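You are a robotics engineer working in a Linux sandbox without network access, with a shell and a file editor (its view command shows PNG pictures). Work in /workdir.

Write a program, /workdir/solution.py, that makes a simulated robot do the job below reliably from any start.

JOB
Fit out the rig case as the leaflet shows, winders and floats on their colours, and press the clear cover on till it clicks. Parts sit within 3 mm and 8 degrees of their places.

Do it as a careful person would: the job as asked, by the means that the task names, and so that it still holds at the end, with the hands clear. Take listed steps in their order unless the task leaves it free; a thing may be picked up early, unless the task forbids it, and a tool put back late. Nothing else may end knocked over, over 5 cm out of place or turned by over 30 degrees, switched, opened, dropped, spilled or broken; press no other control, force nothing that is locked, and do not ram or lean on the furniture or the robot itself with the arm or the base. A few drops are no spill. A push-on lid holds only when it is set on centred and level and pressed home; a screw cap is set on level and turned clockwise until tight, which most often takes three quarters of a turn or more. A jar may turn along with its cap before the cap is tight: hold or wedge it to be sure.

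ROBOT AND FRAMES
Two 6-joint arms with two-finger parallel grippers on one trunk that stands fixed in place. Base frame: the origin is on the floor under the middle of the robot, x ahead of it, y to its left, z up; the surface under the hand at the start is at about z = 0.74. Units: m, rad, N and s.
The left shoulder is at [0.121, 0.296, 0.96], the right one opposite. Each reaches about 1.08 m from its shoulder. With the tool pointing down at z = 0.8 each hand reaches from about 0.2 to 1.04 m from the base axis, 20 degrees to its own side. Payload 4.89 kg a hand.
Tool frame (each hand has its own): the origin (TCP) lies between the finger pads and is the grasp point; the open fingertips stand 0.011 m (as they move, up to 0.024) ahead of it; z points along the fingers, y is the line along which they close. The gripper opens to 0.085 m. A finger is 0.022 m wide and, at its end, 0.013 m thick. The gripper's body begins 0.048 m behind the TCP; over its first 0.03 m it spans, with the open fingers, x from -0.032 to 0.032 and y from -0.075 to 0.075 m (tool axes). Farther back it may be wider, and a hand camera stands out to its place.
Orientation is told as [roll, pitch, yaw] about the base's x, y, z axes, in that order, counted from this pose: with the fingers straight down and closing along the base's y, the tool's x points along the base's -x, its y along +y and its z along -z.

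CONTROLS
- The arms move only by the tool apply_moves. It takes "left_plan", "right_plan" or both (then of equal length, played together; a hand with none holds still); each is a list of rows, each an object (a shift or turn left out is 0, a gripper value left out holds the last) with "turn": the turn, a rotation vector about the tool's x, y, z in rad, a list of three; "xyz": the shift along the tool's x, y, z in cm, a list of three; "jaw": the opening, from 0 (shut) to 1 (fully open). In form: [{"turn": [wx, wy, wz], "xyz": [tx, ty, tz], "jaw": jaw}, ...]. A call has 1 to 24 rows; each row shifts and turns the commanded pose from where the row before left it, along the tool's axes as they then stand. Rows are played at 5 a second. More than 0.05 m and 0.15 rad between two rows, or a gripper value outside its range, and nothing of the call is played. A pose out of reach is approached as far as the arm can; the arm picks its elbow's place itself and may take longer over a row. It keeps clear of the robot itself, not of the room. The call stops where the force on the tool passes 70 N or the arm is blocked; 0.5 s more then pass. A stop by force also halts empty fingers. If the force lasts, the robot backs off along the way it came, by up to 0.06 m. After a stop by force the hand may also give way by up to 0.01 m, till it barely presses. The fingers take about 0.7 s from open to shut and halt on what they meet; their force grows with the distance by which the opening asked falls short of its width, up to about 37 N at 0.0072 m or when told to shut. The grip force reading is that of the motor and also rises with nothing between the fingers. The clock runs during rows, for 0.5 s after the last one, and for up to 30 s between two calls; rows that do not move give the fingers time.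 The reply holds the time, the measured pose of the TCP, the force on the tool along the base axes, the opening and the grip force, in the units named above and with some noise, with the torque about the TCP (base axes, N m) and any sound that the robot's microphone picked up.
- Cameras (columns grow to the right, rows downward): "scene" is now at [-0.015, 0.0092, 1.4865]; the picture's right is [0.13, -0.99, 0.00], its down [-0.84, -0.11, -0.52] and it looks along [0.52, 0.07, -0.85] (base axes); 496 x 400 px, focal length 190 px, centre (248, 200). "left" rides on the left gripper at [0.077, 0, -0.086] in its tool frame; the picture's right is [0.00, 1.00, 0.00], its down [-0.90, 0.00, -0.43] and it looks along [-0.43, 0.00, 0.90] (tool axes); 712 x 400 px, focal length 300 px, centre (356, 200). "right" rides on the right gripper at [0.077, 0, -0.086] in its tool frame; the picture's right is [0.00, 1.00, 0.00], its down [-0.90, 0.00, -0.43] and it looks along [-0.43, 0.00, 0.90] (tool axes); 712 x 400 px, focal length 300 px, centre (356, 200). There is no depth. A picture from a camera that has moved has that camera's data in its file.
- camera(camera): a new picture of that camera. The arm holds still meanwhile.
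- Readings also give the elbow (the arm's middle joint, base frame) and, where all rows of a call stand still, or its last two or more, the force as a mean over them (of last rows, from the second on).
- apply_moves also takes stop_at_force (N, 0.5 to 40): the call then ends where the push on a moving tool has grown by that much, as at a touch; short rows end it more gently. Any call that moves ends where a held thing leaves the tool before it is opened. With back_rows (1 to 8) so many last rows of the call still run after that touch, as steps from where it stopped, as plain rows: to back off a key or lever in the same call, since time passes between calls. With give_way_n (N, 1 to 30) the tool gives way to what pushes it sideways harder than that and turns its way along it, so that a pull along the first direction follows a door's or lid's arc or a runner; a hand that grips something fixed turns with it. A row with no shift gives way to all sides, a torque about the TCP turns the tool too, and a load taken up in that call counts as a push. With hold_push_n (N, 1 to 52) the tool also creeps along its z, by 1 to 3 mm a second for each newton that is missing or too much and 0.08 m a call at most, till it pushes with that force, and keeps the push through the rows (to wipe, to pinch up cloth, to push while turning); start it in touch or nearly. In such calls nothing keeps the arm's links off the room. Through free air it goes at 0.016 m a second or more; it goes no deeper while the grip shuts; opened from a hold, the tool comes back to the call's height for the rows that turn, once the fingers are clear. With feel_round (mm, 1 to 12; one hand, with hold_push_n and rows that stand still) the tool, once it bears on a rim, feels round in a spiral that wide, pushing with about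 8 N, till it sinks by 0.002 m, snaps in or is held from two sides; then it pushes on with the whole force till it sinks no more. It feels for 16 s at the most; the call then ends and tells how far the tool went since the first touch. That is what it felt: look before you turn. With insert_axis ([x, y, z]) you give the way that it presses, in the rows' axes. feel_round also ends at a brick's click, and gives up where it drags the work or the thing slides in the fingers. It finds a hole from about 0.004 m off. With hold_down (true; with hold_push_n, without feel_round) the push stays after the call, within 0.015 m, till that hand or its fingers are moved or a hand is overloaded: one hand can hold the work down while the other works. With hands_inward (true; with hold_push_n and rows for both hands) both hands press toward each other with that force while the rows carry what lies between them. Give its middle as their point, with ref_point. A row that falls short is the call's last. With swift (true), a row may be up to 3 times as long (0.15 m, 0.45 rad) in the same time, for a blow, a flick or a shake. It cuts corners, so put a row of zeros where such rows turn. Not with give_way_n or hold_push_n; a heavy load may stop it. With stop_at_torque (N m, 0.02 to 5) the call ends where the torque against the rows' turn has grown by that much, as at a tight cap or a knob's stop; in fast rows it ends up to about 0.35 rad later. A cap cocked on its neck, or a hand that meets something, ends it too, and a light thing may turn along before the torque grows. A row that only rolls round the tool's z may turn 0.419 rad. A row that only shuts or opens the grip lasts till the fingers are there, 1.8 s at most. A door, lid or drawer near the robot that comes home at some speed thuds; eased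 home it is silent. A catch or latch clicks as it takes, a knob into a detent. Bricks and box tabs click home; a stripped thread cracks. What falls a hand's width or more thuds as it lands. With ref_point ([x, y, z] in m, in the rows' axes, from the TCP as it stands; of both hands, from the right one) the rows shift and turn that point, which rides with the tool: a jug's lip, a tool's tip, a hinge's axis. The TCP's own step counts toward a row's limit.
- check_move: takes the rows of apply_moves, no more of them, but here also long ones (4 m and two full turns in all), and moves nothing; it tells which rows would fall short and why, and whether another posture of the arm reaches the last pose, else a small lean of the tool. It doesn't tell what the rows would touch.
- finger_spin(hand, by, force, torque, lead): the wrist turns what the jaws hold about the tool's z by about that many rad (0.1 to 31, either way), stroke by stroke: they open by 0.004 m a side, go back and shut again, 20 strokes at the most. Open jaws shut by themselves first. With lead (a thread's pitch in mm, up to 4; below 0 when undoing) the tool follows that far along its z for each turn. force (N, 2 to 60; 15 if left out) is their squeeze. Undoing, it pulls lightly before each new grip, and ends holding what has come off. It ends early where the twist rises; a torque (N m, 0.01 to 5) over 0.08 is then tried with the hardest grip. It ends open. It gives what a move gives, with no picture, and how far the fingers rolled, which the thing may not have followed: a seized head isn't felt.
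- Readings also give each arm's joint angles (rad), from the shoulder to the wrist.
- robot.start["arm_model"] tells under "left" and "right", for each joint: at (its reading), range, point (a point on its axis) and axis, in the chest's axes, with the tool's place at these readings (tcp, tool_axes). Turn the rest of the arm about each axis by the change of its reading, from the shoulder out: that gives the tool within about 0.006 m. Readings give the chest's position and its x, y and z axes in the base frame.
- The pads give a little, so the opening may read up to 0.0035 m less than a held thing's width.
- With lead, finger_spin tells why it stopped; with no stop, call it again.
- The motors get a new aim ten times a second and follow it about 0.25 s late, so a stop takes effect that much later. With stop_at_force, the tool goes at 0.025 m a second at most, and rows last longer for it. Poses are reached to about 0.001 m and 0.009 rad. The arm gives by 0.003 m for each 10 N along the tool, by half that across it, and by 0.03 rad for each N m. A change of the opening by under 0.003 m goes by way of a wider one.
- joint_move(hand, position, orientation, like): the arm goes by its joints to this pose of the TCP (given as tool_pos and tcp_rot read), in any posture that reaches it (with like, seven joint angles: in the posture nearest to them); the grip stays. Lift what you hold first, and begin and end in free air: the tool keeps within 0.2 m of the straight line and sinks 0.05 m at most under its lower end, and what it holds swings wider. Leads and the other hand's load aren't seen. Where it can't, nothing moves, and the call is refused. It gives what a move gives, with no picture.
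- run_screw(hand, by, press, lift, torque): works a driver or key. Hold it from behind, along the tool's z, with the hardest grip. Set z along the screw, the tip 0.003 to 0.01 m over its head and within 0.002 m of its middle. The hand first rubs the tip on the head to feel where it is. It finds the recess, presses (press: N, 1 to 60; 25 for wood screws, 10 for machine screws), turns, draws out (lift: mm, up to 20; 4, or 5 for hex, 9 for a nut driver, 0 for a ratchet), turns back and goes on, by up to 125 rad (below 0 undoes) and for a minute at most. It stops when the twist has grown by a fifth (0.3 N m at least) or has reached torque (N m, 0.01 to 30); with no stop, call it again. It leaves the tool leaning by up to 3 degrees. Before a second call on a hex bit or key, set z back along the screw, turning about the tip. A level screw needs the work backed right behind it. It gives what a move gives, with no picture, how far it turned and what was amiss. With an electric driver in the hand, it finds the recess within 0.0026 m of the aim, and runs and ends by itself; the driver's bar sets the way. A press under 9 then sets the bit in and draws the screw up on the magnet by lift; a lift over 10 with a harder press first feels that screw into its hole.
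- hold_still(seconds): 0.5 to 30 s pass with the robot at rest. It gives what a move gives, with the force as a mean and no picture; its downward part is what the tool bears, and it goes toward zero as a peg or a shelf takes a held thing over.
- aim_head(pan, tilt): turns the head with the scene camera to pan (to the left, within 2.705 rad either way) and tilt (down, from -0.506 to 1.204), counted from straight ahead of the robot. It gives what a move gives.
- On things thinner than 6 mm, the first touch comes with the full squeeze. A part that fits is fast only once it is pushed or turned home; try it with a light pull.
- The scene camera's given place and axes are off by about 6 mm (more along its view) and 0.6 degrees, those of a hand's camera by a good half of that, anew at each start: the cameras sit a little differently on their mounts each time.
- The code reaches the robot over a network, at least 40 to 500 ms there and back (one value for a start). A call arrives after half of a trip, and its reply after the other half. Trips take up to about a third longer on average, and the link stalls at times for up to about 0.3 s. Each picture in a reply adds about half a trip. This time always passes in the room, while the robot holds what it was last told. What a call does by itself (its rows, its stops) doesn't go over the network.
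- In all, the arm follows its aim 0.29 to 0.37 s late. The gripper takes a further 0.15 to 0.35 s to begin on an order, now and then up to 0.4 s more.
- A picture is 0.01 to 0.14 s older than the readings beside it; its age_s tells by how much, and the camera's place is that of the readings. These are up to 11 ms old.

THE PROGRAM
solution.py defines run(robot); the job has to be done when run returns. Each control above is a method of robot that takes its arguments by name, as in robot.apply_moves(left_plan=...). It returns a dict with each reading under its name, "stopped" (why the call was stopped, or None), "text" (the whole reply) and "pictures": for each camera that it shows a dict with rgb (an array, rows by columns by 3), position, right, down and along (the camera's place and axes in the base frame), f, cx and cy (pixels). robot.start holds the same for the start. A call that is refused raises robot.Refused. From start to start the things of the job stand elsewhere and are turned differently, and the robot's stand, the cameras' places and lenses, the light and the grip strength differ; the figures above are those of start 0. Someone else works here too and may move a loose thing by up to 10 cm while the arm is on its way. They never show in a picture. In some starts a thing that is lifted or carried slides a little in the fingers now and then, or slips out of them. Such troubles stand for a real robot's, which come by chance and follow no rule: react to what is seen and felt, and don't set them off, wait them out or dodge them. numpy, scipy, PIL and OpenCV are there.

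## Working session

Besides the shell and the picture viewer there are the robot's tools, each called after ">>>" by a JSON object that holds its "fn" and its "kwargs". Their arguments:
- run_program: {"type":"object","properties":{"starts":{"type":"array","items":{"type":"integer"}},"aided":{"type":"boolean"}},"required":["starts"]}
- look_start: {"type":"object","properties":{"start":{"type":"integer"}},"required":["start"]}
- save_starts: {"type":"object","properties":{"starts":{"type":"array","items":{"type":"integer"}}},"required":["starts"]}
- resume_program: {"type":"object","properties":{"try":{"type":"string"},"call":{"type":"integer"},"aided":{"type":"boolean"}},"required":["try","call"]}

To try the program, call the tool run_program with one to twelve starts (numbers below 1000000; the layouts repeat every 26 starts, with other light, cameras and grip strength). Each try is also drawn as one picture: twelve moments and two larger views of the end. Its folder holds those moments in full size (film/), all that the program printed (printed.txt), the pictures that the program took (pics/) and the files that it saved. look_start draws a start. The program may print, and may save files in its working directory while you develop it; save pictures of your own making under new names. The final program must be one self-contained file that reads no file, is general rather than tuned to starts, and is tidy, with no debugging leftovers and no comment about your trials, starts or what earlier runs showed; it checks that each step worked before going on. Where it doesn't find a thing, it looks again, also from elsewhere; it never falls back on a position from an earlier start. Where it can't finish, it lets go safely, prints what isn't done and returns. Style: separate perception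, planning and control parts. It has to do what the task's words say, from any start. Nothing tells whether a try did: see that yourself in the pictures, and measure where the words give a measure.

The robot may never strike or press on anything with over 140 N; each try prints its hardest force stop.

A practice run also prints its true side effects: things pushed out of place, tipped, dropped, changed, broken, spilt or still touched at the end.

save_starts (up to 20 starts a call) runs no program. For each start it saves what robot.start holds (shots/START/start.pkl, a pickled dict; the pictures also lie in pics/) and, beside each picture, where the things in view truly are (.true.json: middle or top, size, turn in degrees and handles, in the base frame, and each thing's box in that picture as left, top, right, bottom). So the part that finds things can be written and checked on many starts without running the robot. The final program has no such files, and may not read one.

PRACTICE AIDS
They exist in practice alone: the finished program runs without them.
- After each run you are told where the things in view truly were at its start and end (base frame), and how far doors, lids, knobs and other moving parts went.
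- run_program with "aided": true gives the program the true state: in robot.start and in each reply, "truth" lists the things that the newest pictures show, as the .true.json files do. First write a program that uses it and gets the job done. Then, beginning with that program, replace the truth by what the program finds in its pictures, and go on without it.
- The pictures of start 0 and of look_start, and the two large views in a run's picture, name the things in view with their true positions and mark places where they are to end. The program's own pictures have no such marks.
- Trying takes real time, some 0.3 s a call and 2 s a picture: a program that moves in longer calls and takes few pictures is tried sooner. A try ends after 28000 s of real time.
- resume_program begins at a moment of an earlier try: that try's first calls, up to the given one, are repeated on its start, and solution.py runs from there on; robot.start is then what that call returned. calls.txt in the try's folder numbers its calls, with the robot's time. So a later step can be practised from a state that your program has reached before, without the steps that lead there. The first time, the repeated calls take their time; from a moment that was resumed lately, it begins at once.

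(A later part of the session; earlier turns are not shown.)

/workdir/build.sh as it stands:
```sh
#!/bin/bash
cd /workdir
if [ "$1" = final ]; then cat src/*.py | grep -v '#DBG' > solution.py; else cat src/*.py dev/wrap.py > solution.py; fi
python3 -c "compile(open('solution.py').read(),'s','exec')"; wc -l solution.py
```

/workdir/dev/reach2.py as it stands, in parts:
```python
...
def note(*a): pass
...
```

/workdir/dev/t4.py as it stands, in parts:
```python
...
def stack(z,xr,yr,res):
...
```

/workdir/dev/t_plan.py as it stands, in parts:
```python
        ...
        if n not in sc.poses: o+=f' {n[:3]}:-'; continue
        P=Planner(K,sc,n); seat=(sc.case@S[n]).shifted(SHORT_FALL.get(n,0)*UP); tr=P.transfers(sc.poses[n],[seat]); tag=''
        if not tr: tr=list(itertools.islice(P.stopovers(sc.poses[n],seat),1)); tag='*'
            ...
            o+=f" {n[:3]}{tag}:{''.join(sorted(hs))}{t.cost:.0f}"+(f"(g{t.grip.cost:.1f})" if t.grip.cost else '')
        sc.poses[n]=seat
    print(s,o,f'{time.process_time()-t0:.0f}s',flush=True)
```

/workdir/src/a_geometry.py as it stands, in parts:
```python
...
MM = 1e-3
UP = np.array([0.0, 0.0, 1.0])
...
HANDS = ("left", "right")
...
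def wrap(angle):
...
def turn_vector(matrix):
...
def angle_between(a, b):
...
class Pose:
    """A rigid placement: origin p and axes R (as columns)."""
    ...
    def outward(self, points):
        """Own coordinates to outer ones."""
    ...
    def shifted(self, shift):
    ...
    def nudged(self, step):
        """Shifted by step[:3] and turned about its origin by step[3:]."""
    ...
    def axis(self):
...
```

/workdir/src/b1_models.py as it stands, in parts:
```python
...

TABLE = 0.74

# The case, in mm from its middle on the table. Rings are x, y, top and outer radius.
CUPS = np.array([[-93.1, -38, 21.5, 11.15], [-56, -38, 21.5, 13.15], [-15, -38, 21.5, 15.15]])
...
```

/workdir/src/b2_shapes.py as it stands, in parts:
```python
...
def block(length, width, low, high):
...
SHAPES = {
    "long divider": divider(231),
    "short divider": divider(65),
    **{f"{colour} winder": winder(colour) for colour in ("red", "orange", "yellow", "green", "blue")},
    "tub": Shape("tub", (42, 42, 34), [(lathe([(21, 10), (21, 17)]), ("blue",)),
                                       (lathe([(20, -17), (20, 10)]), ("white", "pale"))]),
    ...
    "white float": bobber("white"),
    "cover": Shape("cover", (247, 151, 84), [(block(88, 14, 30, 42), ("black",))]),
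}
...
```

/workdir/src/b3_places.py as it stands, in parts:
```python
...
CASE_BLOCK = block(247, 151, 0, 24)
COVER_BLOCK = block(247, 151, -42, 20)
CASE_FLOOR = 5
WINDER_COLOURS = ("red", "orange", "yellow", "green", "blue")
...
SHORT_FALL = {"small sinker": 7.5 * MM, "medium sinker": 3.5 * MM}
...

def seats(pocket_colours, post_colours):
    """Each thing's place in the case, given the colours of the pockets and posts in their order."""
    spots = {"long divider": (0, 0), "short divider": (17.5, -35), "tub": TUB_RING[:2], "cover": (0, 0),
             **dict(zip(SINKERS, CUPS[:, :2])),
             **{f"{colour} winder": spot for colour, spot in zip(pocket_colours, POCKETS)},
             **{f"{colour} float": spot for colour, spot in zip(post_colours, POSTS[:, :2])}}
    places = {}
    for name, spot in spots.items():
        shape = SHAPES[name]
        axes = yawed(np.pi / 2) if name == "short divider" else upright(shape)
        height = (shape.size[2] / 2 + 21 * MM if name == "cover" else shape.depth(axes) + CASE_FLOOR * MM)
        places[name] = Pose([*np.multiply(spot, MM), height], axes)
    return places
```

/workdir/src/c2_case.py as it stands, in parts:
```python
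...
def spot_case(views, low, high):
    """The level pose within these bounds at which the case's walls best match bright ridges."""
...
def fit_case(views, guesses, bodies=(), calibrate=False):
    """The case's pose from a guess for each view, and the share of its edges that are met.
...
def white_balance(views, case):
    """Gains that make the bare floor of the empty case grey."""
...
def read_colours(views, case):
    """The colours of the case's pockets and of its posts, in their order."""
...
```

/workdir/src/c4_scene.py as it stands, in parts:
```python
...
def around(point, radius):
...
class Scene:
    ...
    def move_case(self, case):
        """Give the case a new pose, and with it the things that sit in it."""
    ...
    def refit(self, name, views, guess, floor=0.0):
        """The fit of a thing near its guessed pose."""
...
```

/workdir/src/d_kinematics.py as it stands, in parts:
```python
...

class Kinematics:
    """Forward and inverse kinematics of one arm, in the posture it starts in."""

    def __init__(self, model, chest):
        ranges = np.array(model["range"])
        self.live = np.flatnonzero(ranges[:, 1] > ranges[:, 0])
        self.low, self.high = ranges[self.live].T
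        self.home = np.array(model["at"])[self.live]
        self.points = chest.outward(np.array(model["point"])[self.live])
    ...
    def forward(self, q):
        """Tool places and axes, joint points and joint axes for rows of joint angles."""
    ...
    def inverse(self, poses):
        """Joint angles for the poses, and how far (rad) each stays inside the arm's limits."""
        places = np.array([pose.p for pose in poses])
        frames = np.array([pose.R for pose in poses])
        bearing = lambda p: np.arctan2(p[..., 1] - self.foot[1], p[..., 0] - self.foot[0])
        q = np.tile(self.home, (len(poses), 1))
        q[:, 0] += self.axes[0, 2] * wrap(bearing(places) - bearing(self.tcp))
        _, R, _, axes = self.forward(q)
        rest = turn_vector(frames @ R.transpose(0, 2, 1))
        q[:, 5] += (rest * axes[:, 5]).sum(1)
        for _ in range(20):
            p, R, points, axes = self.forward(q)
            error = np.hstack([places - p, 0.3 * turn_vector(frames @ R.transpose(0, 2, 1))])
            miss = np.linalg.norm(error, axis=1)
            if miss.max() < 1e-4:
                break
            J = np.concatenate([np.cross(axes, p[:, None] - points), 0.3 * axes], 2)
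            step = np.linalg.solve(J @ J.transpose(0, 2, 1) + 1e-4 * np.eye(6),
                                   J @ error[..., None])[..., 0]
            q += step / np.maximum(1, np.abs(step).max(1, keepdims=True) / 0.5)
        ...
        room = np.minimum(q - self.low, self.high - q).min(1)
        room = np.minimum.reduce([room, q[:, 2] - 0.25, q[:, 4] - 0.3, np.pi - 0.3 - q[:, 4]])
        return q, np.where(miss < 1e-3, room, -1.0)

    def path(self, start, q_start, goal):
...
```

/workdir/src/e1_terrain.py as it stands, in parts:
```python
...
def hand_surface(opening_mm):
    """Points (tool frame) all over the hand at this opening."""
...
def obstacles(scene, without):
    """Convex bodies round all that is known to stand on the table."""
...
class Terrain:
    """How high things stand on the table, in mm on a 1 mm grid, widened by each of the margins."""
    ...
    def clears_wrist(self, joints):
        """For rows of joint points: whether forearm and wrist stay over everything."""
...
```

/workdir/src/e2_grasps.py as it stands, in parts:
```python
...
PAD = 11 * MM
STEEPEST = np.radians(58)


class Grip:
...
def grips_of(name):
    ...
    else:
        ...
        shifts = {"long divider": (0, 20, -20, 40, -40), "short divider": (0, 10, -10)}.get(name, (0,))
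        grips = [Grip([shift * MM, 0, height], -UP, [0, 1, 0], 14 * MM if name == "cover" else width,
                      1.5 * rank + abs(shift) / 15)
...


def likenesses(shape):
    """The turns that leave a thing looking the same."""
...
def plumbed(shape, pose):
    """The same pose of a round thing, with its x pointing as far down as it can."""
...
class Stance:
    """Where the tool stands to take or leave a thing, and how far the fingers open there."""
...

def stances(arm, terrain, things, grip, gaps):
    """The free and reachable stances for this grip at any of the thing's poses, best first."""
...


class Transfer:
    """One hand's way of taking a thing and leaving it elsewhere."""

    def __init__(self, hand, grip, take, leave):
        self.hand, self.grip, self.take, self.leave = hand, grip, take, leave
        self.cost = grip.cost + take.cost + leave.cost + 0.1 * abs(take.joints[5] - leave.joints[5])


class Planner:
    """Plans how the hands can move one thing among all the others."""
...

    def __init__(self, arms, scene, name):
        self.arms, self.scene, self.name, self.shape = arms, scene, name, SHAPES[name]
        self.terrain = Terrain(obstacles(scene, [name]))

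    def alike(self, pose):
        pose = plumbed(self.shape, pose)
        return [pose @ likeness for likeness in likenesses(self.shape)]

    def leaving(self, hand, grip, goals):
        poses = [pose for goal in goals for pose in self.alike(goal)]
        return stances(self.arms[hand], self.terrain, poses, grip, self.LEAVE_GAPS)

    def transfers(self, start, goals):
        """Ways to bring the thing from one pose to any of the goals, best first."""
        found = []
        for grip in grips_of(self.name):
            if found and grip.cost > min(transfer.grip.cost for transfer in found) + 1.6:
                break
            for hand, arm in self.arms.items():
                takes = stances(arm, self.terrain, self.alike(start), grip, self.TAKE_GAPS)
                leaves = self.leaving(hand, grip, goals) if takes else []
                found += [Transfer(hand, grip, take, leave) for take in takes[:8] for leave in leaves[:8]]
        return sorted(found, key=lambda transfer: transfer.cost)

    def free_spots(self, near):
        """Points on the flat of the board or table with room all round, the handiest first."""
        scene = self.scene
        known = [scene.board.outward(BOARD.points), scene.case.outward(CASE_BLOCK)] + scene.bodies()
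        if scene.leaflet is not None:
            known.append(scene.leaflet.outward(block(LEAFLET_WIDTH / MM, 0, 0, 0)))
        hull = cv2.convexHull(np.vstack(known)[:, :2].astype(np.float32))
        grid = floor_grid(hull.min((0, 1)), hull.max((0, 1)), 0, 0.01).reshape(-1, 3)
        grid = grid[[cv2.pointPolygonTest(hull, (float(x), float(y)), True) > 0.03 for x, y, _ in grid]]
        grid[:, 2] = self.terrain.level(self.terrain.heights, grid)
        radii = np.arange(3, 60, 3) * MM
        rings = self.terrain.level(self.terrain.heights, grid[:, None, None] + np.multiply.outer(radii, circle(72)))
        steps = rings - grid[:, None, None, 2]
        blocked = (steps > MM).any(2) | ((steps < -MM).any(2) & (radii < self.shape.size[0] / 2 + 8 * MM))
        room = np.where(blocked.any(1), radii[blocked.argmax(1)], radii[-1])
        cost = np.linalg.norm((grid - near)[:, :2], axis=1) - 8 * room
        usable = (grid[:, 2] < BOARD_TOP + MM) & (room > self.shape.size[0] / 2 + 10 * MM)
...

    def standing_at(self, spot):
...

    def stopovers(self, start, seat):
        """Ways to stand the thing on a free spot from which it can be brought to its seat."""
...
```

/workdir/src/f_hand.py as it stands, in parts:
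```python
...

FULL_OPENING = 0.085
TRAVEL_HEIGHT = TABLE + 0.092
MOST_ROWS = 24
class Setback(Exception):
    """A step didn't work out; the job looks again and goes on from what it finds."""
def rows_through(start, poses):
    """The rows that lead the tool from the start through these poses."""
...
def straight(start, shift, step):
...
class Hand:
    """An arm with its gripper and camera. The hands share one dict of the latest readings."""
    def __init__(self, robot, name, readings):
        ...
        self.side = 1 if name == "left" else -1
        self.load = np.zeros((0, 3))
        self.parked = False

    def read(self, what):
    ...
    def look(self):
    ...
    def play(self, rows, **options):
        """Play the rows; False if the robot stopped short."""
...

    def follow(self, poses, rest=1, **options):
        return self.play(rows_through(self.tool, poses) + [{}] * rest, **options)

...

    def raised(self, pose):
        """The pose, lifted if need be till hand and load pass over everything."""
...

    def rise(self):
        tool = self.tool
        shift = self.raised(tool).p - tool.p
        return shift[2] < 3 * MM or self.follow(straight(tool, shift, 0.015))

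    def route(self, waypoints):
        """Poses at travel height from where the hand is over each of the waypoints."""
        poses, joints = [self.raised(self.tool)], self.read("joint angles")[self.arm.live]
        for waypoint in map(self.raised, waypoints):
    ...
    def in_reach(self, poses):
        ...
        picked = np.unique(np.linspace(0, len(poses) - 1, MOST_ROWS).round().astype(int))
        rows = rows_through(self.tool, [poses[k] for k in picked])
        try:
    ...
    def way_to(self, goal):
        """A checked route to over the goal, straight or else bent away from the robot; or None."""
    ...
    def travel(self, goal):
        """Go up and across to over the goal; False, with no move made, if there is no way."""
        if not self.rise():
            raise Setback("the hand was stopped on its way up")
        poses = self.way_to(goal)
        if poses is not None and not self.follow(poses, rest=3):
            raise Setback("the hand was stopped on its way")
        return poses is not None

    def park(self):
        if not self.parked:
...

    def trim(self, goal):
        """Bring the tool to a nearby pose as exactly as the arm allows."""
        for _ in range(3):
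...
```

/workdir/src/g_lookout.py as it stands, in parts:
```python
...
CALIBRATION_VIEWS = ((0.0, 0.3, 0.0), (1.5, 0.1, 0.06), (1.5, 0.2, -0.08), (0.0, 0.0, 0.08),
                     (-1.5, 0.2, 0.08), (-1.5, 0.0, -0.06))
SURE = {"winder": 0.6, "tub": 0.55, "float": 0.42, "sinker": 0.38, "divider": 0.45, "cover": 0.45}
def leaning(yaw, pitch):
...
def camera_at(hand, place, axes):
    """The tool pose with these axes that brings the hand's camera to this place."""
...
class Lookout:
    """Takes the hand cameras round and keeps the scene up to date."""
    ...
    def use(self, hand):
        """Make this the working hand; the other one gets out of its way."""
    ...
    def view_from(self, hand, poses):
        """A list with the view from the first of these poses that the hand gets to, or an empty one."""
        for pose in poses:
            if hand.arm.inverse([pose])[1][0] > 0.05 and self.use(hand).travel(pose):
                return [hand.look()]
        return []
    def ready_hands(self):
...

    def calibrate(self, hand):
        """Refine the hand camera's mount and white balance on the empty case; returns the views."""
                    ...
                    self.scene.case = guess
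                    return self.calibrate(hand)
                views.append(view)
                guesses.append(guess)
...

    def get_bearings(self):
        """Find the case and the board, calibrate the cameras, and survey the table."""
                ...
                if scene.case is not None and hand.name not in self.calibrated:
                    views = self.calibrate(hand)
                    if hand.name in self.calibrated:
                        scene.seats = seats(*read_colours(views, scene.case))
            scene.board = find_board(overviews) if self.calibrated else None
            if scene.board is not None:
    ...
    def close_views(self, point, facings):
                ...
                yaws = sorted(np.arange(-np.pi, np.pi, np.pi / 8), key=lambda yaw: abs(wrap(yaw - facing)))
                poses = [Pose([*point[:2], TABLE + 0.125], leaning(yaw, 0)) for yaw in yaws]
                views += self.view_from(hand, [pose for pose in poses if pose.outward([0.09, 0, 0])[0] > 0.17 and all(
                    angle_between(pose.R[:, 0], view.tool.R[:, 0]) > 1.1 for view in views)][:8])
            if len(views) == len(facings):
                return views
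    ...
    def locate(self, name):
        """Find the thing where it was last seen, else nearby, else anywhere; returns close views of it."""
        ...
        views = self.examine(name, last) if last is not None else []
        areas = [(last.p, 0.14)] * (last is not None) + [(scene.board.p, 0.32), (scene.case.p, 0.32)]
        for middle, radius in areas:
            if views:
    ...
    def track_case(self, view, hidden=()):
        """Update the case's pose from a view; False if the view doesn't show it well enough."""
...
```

```bash
cd /workdir; python3 - <<'E'
def sub(p,a,b):
    s=open(p).read(); assert a in s,(p,a); open(p,'w').write(s.replace(a,b))
p='src/d_kinematics.py'
sub(p,'''class Kinematics:''','''def gap_to(points, start, end):
    """Least distance of each row of points from a segment, or from that row's own segment."""
    start, along = np.atleast_2d(start)[:, None], np.atleast_2d(end - start)[:, None]
    share = (((points - start) * along).sum(2) / (along ** 2).sum(2)).clip(0, 1)
    return np.linalg.norm(points - start - share[..., None] * along, axis=2).min(1)


class Kinematics:''')
sub(p,'''        room = np.minimum.reduce([room, q[:, 2] - 0.25, q[:, 4] - 0.3, np.pi - 0.3 - q[:, 4]])
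        return q, np.where(miss < 1e-3, room, -1.0)
''','''        room = np.minimum.reduce([room, (q[:, 2] - 0.45) / 2, q[:, 4] - 0.3, np.pi - 0.3 - q[:, 4],
                                  8 * self.body_gap(points, p)])
        return q, np.where(miss < 1e-3, room, -1.0)

    def body_gap(self, joints, tcp):
        """How far wrist and hand keep from the upper arm, the shoulders and the beam under them."""
        wrist = np.stack([joints[:, 4], (joints[:, 4] + joints[:, 5]) / 2, joints[:, 5]], 1)
        hand = np.stack([tcp + share * (joints[:, 5] - tcp) for share in (0.2, 0.45, 0.7)], 1)
        both, across = np.concatenate([wrist, hand], 1), self.foot * [1, -1, 1]
        return np.minimum.reduce([
            gap_to(wrist, joints[:, 1], joints[:, 2] + joints[:, 1] - joints[:, 0]) - 0.146,
            gap_to(both, across, across * [0.7, 0.68, 1]) - 0.182,
            gap_to(hand, self.foot - 0.16 * UP, self.foot) - 0.17,
            gap_to(both, self.foot - 0.26 * UP, across - 0.26 * UP) - 0.193])
''')
p='src/e2_grasps.py'
s=open(p).read()
a=s.index('def stances('); b=s.index('class Transfer:')
s=s[:a]+s[b:]
s=s.replace('''        self.cost = grip.cost + take.cost + leave.cost + 0.1 * abs(take.joints[5] - leave.joints[5])
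''','''        self.cost = grip.cost + take.cost + leave.cost + 0.1 * abs(take.joints[5] - leave.joints[5])
''')
a=s.index('    def __init__(self, arms, scene, name):'); b=s.index('    def free_spots(')
s=s[:a]+'''    def __init__(self, arms, scene, name):
        self.arms, self.scene, self.name, self.shape = arms, scene, name, SHAPES[name]
        self.terrain = Terrain(obstacles(scene, [name]))
        self.refused = []

    def doubt(self, hand, tool):
        """The cost of being like poses that the robot has found out of reach."""
        alike = [other for name, other in self.refused if name == hand
                 and np.linalg.norm(other.p - tool.p) < 0.02 and angle_between(other.axis, tool.axis) < 0.15]
        return sum(np.inf if angle_between(other.R[:, 0], tool.R[:, 0]) < 0.4 else 2.0 for other in alike)

    def stances(self, hand, grip, poses, gaps):
        """The free and reachable stances for this grip with the thing at any of these poses, best first."""
        arm, terrain, width = self.arms[hand], self.terrain, round(grip.width / MM)
        things = [plumbed(self.shape, pose) @ likeness for pose in poses for likeness in likenesses(self.shape)]
        pairs = [(thing, thing @ grip.tool) for thing in things]
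        pairs = [(thing, tool) for thing, tool in pairs if -tool.axis[2] > np.cos(STEEPEST)
                 and abs(tool.R[2, 1]) < 0.8 and terrain.room(tool.outward(hand_surface(width)))]
        if not pairs:
            return []
        joints, room = arm.inverse([tool for _, tool in pairs] + [tool.shifted(0.09 * UP) for _, tool in pairs])
        joints, slack = joints[:len(pairs)], np.minimum(*np.split(room, 2))
        found = []
        for (thing, tool), q, free, clear in zip(pairs, joints, slack, terrain.clears_wrist(arm.forward(joints)[2])):
            if free < 0.04 or not clear:
                continue
            rooms = [(terrain.room(tool.outward(hand_surface(round(width + 2 * gap)))), gap) for gap in gaps]
            cost, gap = min((4 / margin + 6 / gap if margin else np.inf, gap) for margin, gap in rooms)
            cost += 3 * angle_between(tool.axis, -UP) + 8 * max(0, 0.25 - free) + 0.15 * abs(q[5]) + self.doubt(hand, tool)
            if np.isfinite(cost):
                found.append(Stance(thing, tool, min(grip.width + 2 * gap * MM, FULL_OPENING), q, cost))
        return sorted(found, key=lambda stance: stance.cost)

    def transfer(self, start, goals):
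        """The best way to bring the thing from one pose to any of the goals, or None."""
        best, least = None, np.inf
        for grip in grips_of(self.name):
            for rank, hand in enumerate(self.arms):
                if grip.cost + CHANGE_OF_HANDS * rank + 3.5 > least:
                    break
                takes = self.stances(hand, grip, [start], self.TAKE_GAPS)
                leaves = self.stances(hand, grip, goals, self.LEAVE_GAPS) if takes else []
                for take, leave in itertools.product(takes[:8], leaves[:8]):
                    transfer = Transfer(hand, grip, take, leave)
                    if transfer.cost + CHANGE_OF_HANDS * rank < least:
                        best, least = transfer, transfer.cost + CHANGE_OF_HANDS * rank
        return best

'''+s[b:]
a=s.index('    def stopovers(')
s=s[:a]+'''    def stopover(self, start, seat):
        """A way to stand the thing on a free spot from which it can be brought to its seat, or None."""
        found = []
        for spot in self.free_spots((start.p + seat.p) / 2)[:12]:
            transfer = self.transfer(start, self.standing_at(spot))
            onward = transfer and self.transfer(transfer.leave.thing, [seat])
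            if onward:
                found.append((transfer.cost + onward.cost + 0.5 * len(found), transfer))
            if len(found) == 3:
                break
        return min(found, key=lambda pair: pair[0])[1] if found else None
'''
s=s.replace("STEEPEST = np.radians(58)\n","STEEPEST = np.radians(58)\nCHANGE_OF_HANDS = 2.0\n")
s=s.replace('14 * MM if name == "cover"','16 * MM if name == "cover"')
open(p,'w').write(s)
sub('src/b1_models.py','TABLE = 0.74\n','TABLE = 0.74\nFULL_OPENING = 0.085\n')
sub('src/b2_shapes.py','block(88, 14, 30, 42)','block(88, 16, 30, 42)')
sub('src/b3_places.py','COVER_BLOCK = block(247, 151, -42, 20)\n','COVER_BLOCK = block(247, 151, -42, 20)\n')
sub('src/b3_places.py','''def seats(''','''def bulk(name):
    """Points round all of a thing, also where it is clear."""
    return np.vstack([COVER_BLOCK, SHAPES[name].points]) if name == "cover" else SHAPES[name].points


def seats(''')
p='src/f_hand.py'
sub(p,'FULL_OPENING = 0.085\n','')
sub(p,'''        self.load = np.zeros((0, 3))
''','''        self.aim = self.tool
        self.load = np.zeros((0, 3))
''')
s=open(p).read()
a=s.index('    def follow('); b=s.index('    def raised(')
s=s[:a]+'''    def follow(self, poses, rest=2):
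        """Move through free air. The robot's commanded pose is kept track of in self.aim."""
        arrived = self.play(rows_through(self.aim, poses) + [{}] * rest)
        tool = self.tool
        miss = np.r_[tool.p - poses[-1].p, turn_vector(tool.R @ poses[-1].R.T)]
        close = arrived and np.linalg.norm(miss[:3]) < 2 * MM and np.linalg.norm(miss[3:]) < 0.015
        self.aim = poses[-1].nudged(0.15 * miss) if close else tool
        if not arrived:
            raise Setback(f"the {self.name} hand was stopped on its way")

    def lower(self, goal, force, step):
        """Line up over the goal and go down to it in short steps; False if a touch ended that."""
        over = Pose([*goal.p[:2], self.aim.p[2]], goal.R)
        miss = np.r_[over.p - self.aim.p, turn_vector(over.R @ self.aim.R.T)]
        if np.linalg.norm(miss[:3]) > 0.4 * MM or np.linalg.norm(miss[3:]) > 0.004:
            count = int(max(np.linalg.norm(miss[:3]) / 0.01, np.linalg.norm(miss[3:]) / 0.05)) + 1
            self.follow([self.aim.nudged(miss * (k + 1) / count) for k in range(count)], rest=1)
        arrived = self.play(rows_through(self.aim, straight(over, goal.p - over.p, step)), stop_at_force=force)
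        self.aim = goal if arrived else Pose([*goal.p[:2], self.tool.p[2]], goal.R)
        return arrived

    def set_opening(self, opening):
        self.play([{"jaw": float(np.clip(opening / FULL_OPENING, 0, 1))}, {}])

'''+s[b:]
a=s.index('    def rise('); b=s.index('    def route(')
s=s[:a]+'''    def rise(self):
        shift = self.raised(self.aim).p - self.aim.p
        if shift[2] > 3 * MM:
            self.follow(straight(self.aim, shift, 0.012), rest=1)

'''+s[b:]
s=s.replace('poses, joints = [self.raised(self.tool)]','poses, joints = [self.raised(self.aim)]').replace('rows = rows_through(self.tool, [poses','rows = rows_through(self.aim, [poses')
a=s.index('        if not self.rise():'); b=s.index('    def park(')
s=s[:a]+'''        self.rise()
        poses = self.way_to(goal)
        if poses is not None:
            self.follow(poses, rest=3)
        return poses is not None

'''+s[b:]
s=s[:s.index('\n    def trim(')]
open(p,'w').write(s)
p='src/g_lookout.py'
s=open(p).read()
a=s.index('    def calibrate('); b=s.index('    def get_bearings(')
s=s[:a]+'''    def case_views(self, hand):
        """Views of the case from all round."""
        case, views = self.scene.case, []
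        for yaw, pitch, aside in CALIBRATION_VIEWS:
            poses = []
            for spin in (0, 0.4, -0.4):
                axes = leaning(wrap(2 * case.yaw + np.pi) / 2 + yaw + spin, pitch)
                right, down, along = (axes @ hand.camera.mount.R).T
                poses.append(camera_at(hand, case.p - 0.22 * along + 0.04 * down + aside * right, axes))
            views += self.view_from(hand, poses)
        return views

    def calibrate(self, hand):
        """Refine the hand camera's mount and white balance on the empty case, and read its colours."""
        scene = self.scene
        for _ in range(3):
            views = self.case_views(hand)
            if len(views) < 4:
                return
            guesses = [fit_case([view], [spot_case([view], *around(scene.case.p, 0.13))])[0] for view in views]
            scene.case = guesses[-1]
            if all(np.linalg.norm(guess.p - scene.case.p) < 0.018 and abs(wrap(guess.yaw - scene.case.yaw)) < 0.06
                   for guess in guesses):
                case, score = fit_case(views, guesses, calibrate=True)
                print("calibrated", hand.name, len(views), round(score, 2))  #DBG
                if score > 0.7:
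                    hand.camera.gains = white_balance(views, case)
                    scene.case, scene.seats = case, seats(*read_colours(views, case))
                    self.calibrated[hand.name] = hand
                    return
                hand.camera.mount = hand.camera.given

'''+s[b:]
s=s.replace('''                    views = self.calibrate(hand)
                    if hand.name in self.calibrated:
                        scene.seats = seats(*read_colours(views, scene.case))
''','''                    self.calibrate(hand)
''')
s=s.replace('''                poses = [Pose([*point[:2], TABLE + 0.125], leaning(yaw, 0)) for yaw in yaws]
                views += self.view_from(hand, [pose for pose in poses if pose.outward([0.09, 0, 0])[0] > 0.17 and all(
                    angle_between(pose.R[:, 0], view.tool.R[:, 0]) > 1.1 for view in views)][:8])
''','''                poses = [Pose([point[0] + ahead, point[1], TABLE + 0.125], leaning(yaw, 0))
                         for ahead in (0, 0.025, 0.05) for yaw in yaws]
                views += self.view_from(hand, [pose for pose in poses if all(
                    angle_between(pose.R[:, 0], view.tool.R[:, 0]) > 1.1 for view in views)])
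''')
s=s.replace('''        for pose in poses:
            if hand.arm.inverse([pose])[1][0] > 0.05 and self.use(hand).travel(pose):
''','''        for pose in list(itertools.compress(poses, hand.arm.inverse(poses)[1] > 0.1))[:8]:
            if self.use(hand).travel(pose):
''')
s=s.replace('''        areas = [(last.p, 0.14)] * (last is not None) + [(scene.board.p, 0.32), (scene.case.p, 0.32)]
''','''        areas = ([] if last is None else [(last.p, 0.14)]) + [(scene.board.p, 0.32), (scene.case.p, 0.32)]
''')
open(p,'w').write(s)
E
cat > src/h_job.py <<'E'


# ---------------------------------------------------------------- control: the job

ENTRY = {"short divider": 44 * MM, "cover": 45 * MM}


class Job:
    def __init__(self, robot):
        readings = dict(robot.start)
        self.hands = {name: Hand(robot, name, readings) for name in HANDS}
        self.lookout = Lookout(self.hands)
        self.scene = self.lookout.scene

    def plan(self, name):
        """A transfer that the robot finds within reach, and whether it ends at the seat."""
        scene = self.scene
        planner = Planner({hand.name: hand.arm for hand in self.lookout.ready_hands()}, scene, name)
        start, seat = scene.poses[name], (scene.case @ scene.seats[name]).shifted(SHORT_FALL.get(name, 0) * UP)
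        for _ in range(14):
            direct = planner.transfer(start, [seat])
            transfer = direct or (planner.stopover(start, seat) if SHAPES[name].round else None)
            if transfer is None:
                break
            hand = self.lookout.use(self.hands[transfer.hand])
            short = [stance.tool for stance in (transfer.take, transfer.leave) if hand.way_to(stance.tool) is None]
            print("   plan", transfer.hand, bool(direct), round(transfer.cost, 1), transfer.grip.cost, "refused", len(short))  #DBG
            if not short:
                return transfer, direct is not None
            planner.refused += [(hand.name, tool) for tool in short]
        return None, False

    def take(self, name, transfer):
        """Grip the thing and lift it; returns its pose in the hand."""
        scene, hand, shape = self.scene, self.hands[transfer.hand], SHAPES[name]
        goal = transfer.take.tool
        hand.set_opening(transfer.take.opening)
        if not hand.travel(goal):
            raise Setback("no way to it")
        score, pose = scene.refit(name, [hand.look()], scene.poses[name])
        note("confirm", name, score, pose)  #DBG
        if score < 0.6 * SURE[shape.kind]:
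            raise Setback("it isn't where it was")
        if not (hand.lower(goal.shifted(0.02 * UP), 4, 5 * MM) and hand.lower(goal, 3, 2.5 * MM)):
            raise Setback("the fingers touched something on the way down")
        held = hand.tool.inverse() @ transfer.take.thing
        held.p[1] = transfer.grip.tool.inverse().p[1]
        hand.set_opening(0)
        print("   width", hand.opening, transfer.grip.width, hand.read("gripper_force"))  #DBG
        if abs(hand.opening - transfer.grip.width) > 2 * MM:
            raise Setback("the grip has the wrong width")
        hand.look()  #DBG
        note("gripped", name, 0, hand.tool @ held)  #DBG
        hand.load = held.outward(bulk(name))
        hand.rise()
        return held

    def let_go(self, hand, opening):
        hand.set_opening(opening)
        hand.load = np.zeros((0, 3))
        hand.rise()

    def insert(self, name, transfer, held):
        scene, hand, shape = self.scene, self.hands[transfer.hand], SHAPES[name]
        place = scene.case.inverse() @ transfer.leave.thing
        aim = lambda: scene.case @ place @ held.inverse()
        hand.travel(aim())
        for height in (None, ENTRY.get(name, 24 * MM)):
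            if height:
                hand.lower(aim().shifted(height * UP), 4, 5 * MM)
            view = hand.look()
            note("held", name, 0, hand.tool @ held)  #DBG
            self.lookout.track_case(view, [(hand.tool @ held).outward(points) for points, _ in shape.pieces])
        extra = 0 if name in SHORT_FALL else 25 * MM if name == "cover" else 3 * MM
        free = hand.lower(aim().shifted(-extra * UP), 5, 1.2 * MM)
        print("   inserted", free, (hand.tool.p - aim().p) * 1000, hand.read("force"), hand.read("torque"))  #DBG
        if name == "cover":
            hand.look()  #DBG
            for force in (15, 25, 38):  #DBG
                hand.lower(hand.aim.shifted(-0.02 * UP), force, 1 * MM)  #DBG
                print("   pressed", force, (hand.tool.p - aim().p) * 1000, hand.read("force"), hand.readings["text"][:200], hand.readings["text"][-200:])  #DBG
                hand.look()  #DBG
                note("pressed", name, 0, hand.tool @ held)  #DBG
        scene.poses[name] = hand.tool @ held
        self.let_go(hand, transfer.leave.opening)
        hand.look()  #DBG
        note("left", name, 0, scene.poses[name])  #DBG
        scene.seated.append(name)
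        scene.move_case(scene.case)

    def set_down(self, name, transfer, held):
        hand = self.hands[transfer.hand]
        goal = transfer.leave.thing @ held.inverse()
        hand.travel(goal)
        hand.look()  #DBG
        note("held", name, 0, hand.tool @ held)  #DBG
        hand.lower(goal.shifted(6 * MM * UP), 4, 4 * MM)
        free = hand.lower(goal.shifted(-1.2 * MM * UP), 2, 0.6 * MM)
        print("   set down", free, (hand.tool.p - goal.p) * 1000)  #DBG
        self.scene.poses[name] = transfer.leave.thing
        self.let_go(hand, transfer.leave.opening)

    def fit_part(self, name):
        scene = self.scene
        for _ in range(4):
            try:
                if not self.lookout.locate(name):
                    print(name, "not found")  #DBG
                    return False
                transfer, direct = self.plan(name)
                if transfer is None:
                    print(name, "no plan")  #DBG
                    return False
                held = self.take(name, transfer)
                if direct:
                    self.insert(name, transfer, held)
                    return True
                self.set_down(name, transfer, held)
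            except Setback as setback:
                print(f"{name}: {setback}")
                hand = self.lookout.hand
                if len(hand.load):
                    scene.poses[name] = Pose([*hand.tool.p[:2], TABLE + 0.02])
                    hand.look()  #DBG
                    note("lost", name, 0, hand.tool)  #DBG
                self.let_go(hand, hand.opening + 0.008)
        return False

    def do(self):
        """Returns the names of the things that aren't in place."""
        if not self.lookout.get_bearings():
            return list(SHAPES)
        for name, pose in self.scene.poses.items(): note("survey", name, 0, pose)  #DBG
        return [name for name in SHAPES if not self.fit_part(name)]


def run(robot):
    job = Job(robot)
    undone = job.do()
    job.lookout.hand.park()
    print("Not done: " + ", ".join(undone) if undone else "The rig case is fitted out and closed.")
E
python3 - <<'E'
s=open('/workdir/dev/t_plan.py').read()
a=s.index("        P=Planner"); b=s.index("        sc.poses[n]=seat")
s=s[:a]+'''        P=Planner(K,sc,n); seat=(sc.case@S[n]).shifted(SHORT_FALL.get(n,0)*UP); t=P.transfer(sc.poses[n],[seat]); tag=''
        if not t: t=P.stopover(sc.poses[n],seat); tag='*'
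        if not t: o+=f' {n}:NONE!!'
        else:
            o+=f" {n[:3]}{tag}:{t.hand[0]}{t.cost:.0f}"+(f"(g{t.grip.cost:.1f})" if t.grip.cost else '')
            if t.hand!=list(K)[0]: K=dict(reversed(K.items()))
'''+s[b:]
open('/workdir/dev/t_plan.py','w').write(s)
E
./build.sh; (python3 dev/t_plan.py $(seq 0 12) > v/o1.txt 2>&1 & python3 dev/t_plan.py $(seq 13 25) > v/o2.txt 2>&1; wait); cat v/o1.txt v/o2.txt
```

```text
1708 solution.py
0  lon:l4 sho:r3 red:r4 ora:r8 yel:r7 gre:r8 blu:l8 tub:l6 sma:- med:- lar:l4 ora:l4 whi:l4 cov:l3 2s
1  lon:l4 sho:r3 red*:r12(g2.0) ora:l8 yel:l9 gre*:l10(g3.0) blu:l8 tub:NONE!! sma:- med:l3 lar:l4 ora:l4 whi:l4 cov:l3 17s
2  lon:l3 sho:l6 red:l6 ora:l8 yel:l8 gre*:l11(g2.5) blu:l8 tub:NONE!! sma:- med:- lar:l5 orange float:NONE!! white float:NONE!! cov:l3 42s
3  lon:l5(g1.3) sho:l4 red:l4 ora:l8 yel:l7 gre:l7 blu:l7 tub:l6 sma:- med:l3 lar:l3 ora:l4 whi:l4 cov:l3 2s
4  lon:l4 sho:l4 red:l4 ora:l7 yel:l8 gre*:l12(g4.0) blu:l8 tub:l7 sma*:l10(g2.0) med:l4 lar:l4 ora:l4 whi:l4 cov:r4 10s
5  lon:l3 sho:l5 red:l4 ora:l7 yel:l8 gre:l8 blu:l12(g1.5) tub*:l10(g2.0) sma:- med:l3 lar:l4 ora:l5 whi:l5 cov:l3 5s
6  lon:l3 sho:l4 red:l3 ora:l8 yel:l7 gre:l7 blu:l7 tub:l6 sma:- med:l3 lar:l4 ora*:r3 white float:NONE!! cov:r4 33s
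7  lon:l3 sho:l4 red:l3 ora:l8 yel:l7 gre:l7 blu:l8 tub:l7 sma:l3 med:l3 lar:l3 ora:l4 whi:l4 cov:l5 2s
8  lon:l5(g1.3) sho:l6(g0.7) red:l4 ora:l7 yel:l8 gre:l6 blu:l7 tub:l6 sma:l4 med:l4 lar*:l13(g4.5) ora:l4 whi:l4 cov:l4 6s
9  lon:l3 sho:l4 red:l4 ora:l7 yel:l8 gre:l7 blu*:l10(g2.0) tub:l7 sma:- med:l3 lar:l4 ora:l4 whi:l4 cov:r4 10s
10  lon:l3 sho:l4 red:l4 ora:l7 yel:l7 gre:l8 blu:l8 tub:l7 sma*:l10(g3.0) med:l3 lar:l4 ora:l4 whi:l4 cov:r4 6s
11  lon:l3 sho:l4 red:l4 ora:l7 yel:l7 gre:l7 blu:l8 tub:r6 sma:- med:r5 lar:l4 ora:l4 whi:l5 cov:r4 2s
12  lon:l3 sho:l4 red:l4 ora:l8 yel:l7 gre:l8 blu*:l11(g2.0) tub:l6 sma:- med:l3 lar:l4 ora:l4 whi:l4 cov:l4 12s
13  lon:l4 sho:l4 red:l4 ora*:l10(g2.5) yel:l7 gre:l8 blu:l8 tub:l6 sma:l3 med:l3 lar:l4 ora:l4 whi:l4 cov:r4 7s
14  lon:l3 sho:l4 red:l7 ora:l8 yel:l8 gre:l8 blu:l7 tub:l7 sma:l4 medium sinker:NONE!! lar:l5 ora:l5 white float:NONE!! cov:l5 10s
15  lon:l4 sho:r4 red:r5 ora:r9 yel*:r9(g2.0) gre:r9 blu:r8 tub:r6 sma:- medium sinker:NONE!! large sinker:NONE!! ora:r4 whi:r4 cov:r4 16s
16  lon:l4 sho:r4 red:r3 ora:r7 yel:r8 gre:r11 blu:r7 tub*:r10(g2.0) sma:- med:- large sinker:NONE!! ora:r5 whi:l4 cov:l3 12s
17  lon:r4 sho:r4 red:r4 ora:r8 yel:r7 gre:r8 blu:r8 tub:r6 sma:- medium sinker:NONE!! lar:r4 ora:r4 whi*:r11(g3.0) cov:r3 6s
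18  lon:l5 sho:l4 red:l4 ora:l7 yel:l8 gre:l8 blu:l9 tub:r6 sma:r3 medium sinker:NONE!! lar:r5 ora:r4 whi:r4 cov:r4 4s
19  lon:l5 sho:l4 red:l4 ora:l8 yel:l8 gre:l7 blu:l8 tub:l8 sma:- med*:l10(g2.0) lar:l4 ora:l4 whi:l4 cov:r4 6s
20  lon:l4 sho:l6(g0.7) red:l4 ora:l7 yel:l7 gre:l8 blu:l7 tub:l6 sma:l4 med:l3 lar:l4 ora:l4 whi:l4 cov:l4 2s
21  lon:l4 sho:l4 red*:l10(g2.0) ora:l7 yel:l7 gre:l8 blu:l7 tub:r6 sma:- med:r4 lar:r4 ora:r5 whi:r4 cov:r4 8s
22  lon:l3 sho:l5 red:l5 ora:l8 yel:l8 gre:l8 blu*:l13(g4.5) tub:NONE!! sma:- med:l4 lar:l5 ora:l5 whi:l5 cov:l4 11s
23  lon:l4 sho:l7(g0.7) red*:l9(g2.0) ora:l8 yel:l9 gre:l8 blu:l7 tub:l6 sma:- med:l3 lar:l4 ora:l4 whi:l4 cov:r4 11s
24  lon:l3 sho:l4 red:l4 ora*:l10(g2.0) yel:l7 gre:l8 blu:l8 tub:l6 sma:l5 med:l4 lar*:l10(g2.0) ora:l4 whi:l4 cov:l5 12s
25  lon:l4 sho:l4 red:l4 ora:l8 yel:l7 gre:l8 blu:l8 tub:l6 sma:l3 med:l3 lar:l4 ora:l4 whi:l3 cov:l4 2s
```

```bash
cd /workdir; ls; wc -l src/*.py dev/*.py; cat build.sh; ls runs | tail -20
```

```text
build.sh
dev
pics
runs
shots
solution.py
src
start0
tab.py
v
    90 src/a_geometry.py
    62 src/b1_models.py
    67 src/b2_shapes.py
    39 src/b3_places.py
   171 src/c1_camera.py
    90 src/c2_case.py
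   158 src/c3_things.py
   193 src/c4_scene.py
    88 src/d_kinematics.py
    77 src/e1_terrain.py
   174 src/e2_grasps.py
   134 src/f_hand.py
   185 src/g_lookout.py
   141 src/h_job.py
    64 dev/ba.py
    32 dev/ba2.py
    42 dev/base.py
    74 dev/collect.py
    18 dev/ds.py
    23 dev/exp.py
    16 dev/lib.py
    10 dev/mont.py
    39 dev/reach.py
    22 dev/reach2.py
    37 dev/rp.py
    20 dev/t1.py
    11 dev/t2.py
     6 dev/t3.py
    34 dev/t4.py
    14 dev/t5.py
    10 dev/t_board.py
    19 dev/t_case.py
    31 dev/t_case2.py
    35 dev/t_col.py
    14 dev/t_dbg.py
    13 dev/t_draw.py
    37 dev/t_lead.py
    11 dev/t_ly.py
    34 dev/t_parts.py
    41 dev/t_plan.py
    14 dev/t_pres.py
     8 dev/t_q.py
    26 dev/t_reach.py
    27 dev/t_reach2.py
    30 dev/t_reach3.py
    38 dev/t_search.py
     5 dev/t_show.py
    11 dev/t_zoom.py
     8 dev/up.py
    34 dev/vis0.py
    39 dev/wrap.py
  2616 total
#!/bin/bash
cd /workdir
if [ "$1" = final ]; then cat src/*.py | grep -v '#DBG' > solution.py; else cat src/*.py dev/wrap.py > solution.py; fi
python3 -c "compile(open('solution.py').read(),'s','exec')"; wc -l solution.py
009_start43
010_start27
011_start26
011_start28
011_start30
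011_start31
011_start34
011_start38
011_start39
011_start40
011_start41
011_start48
011_start50
012_start0
012_start1
013_start0
013_start7
014_start0
014_start1
014_start2
```

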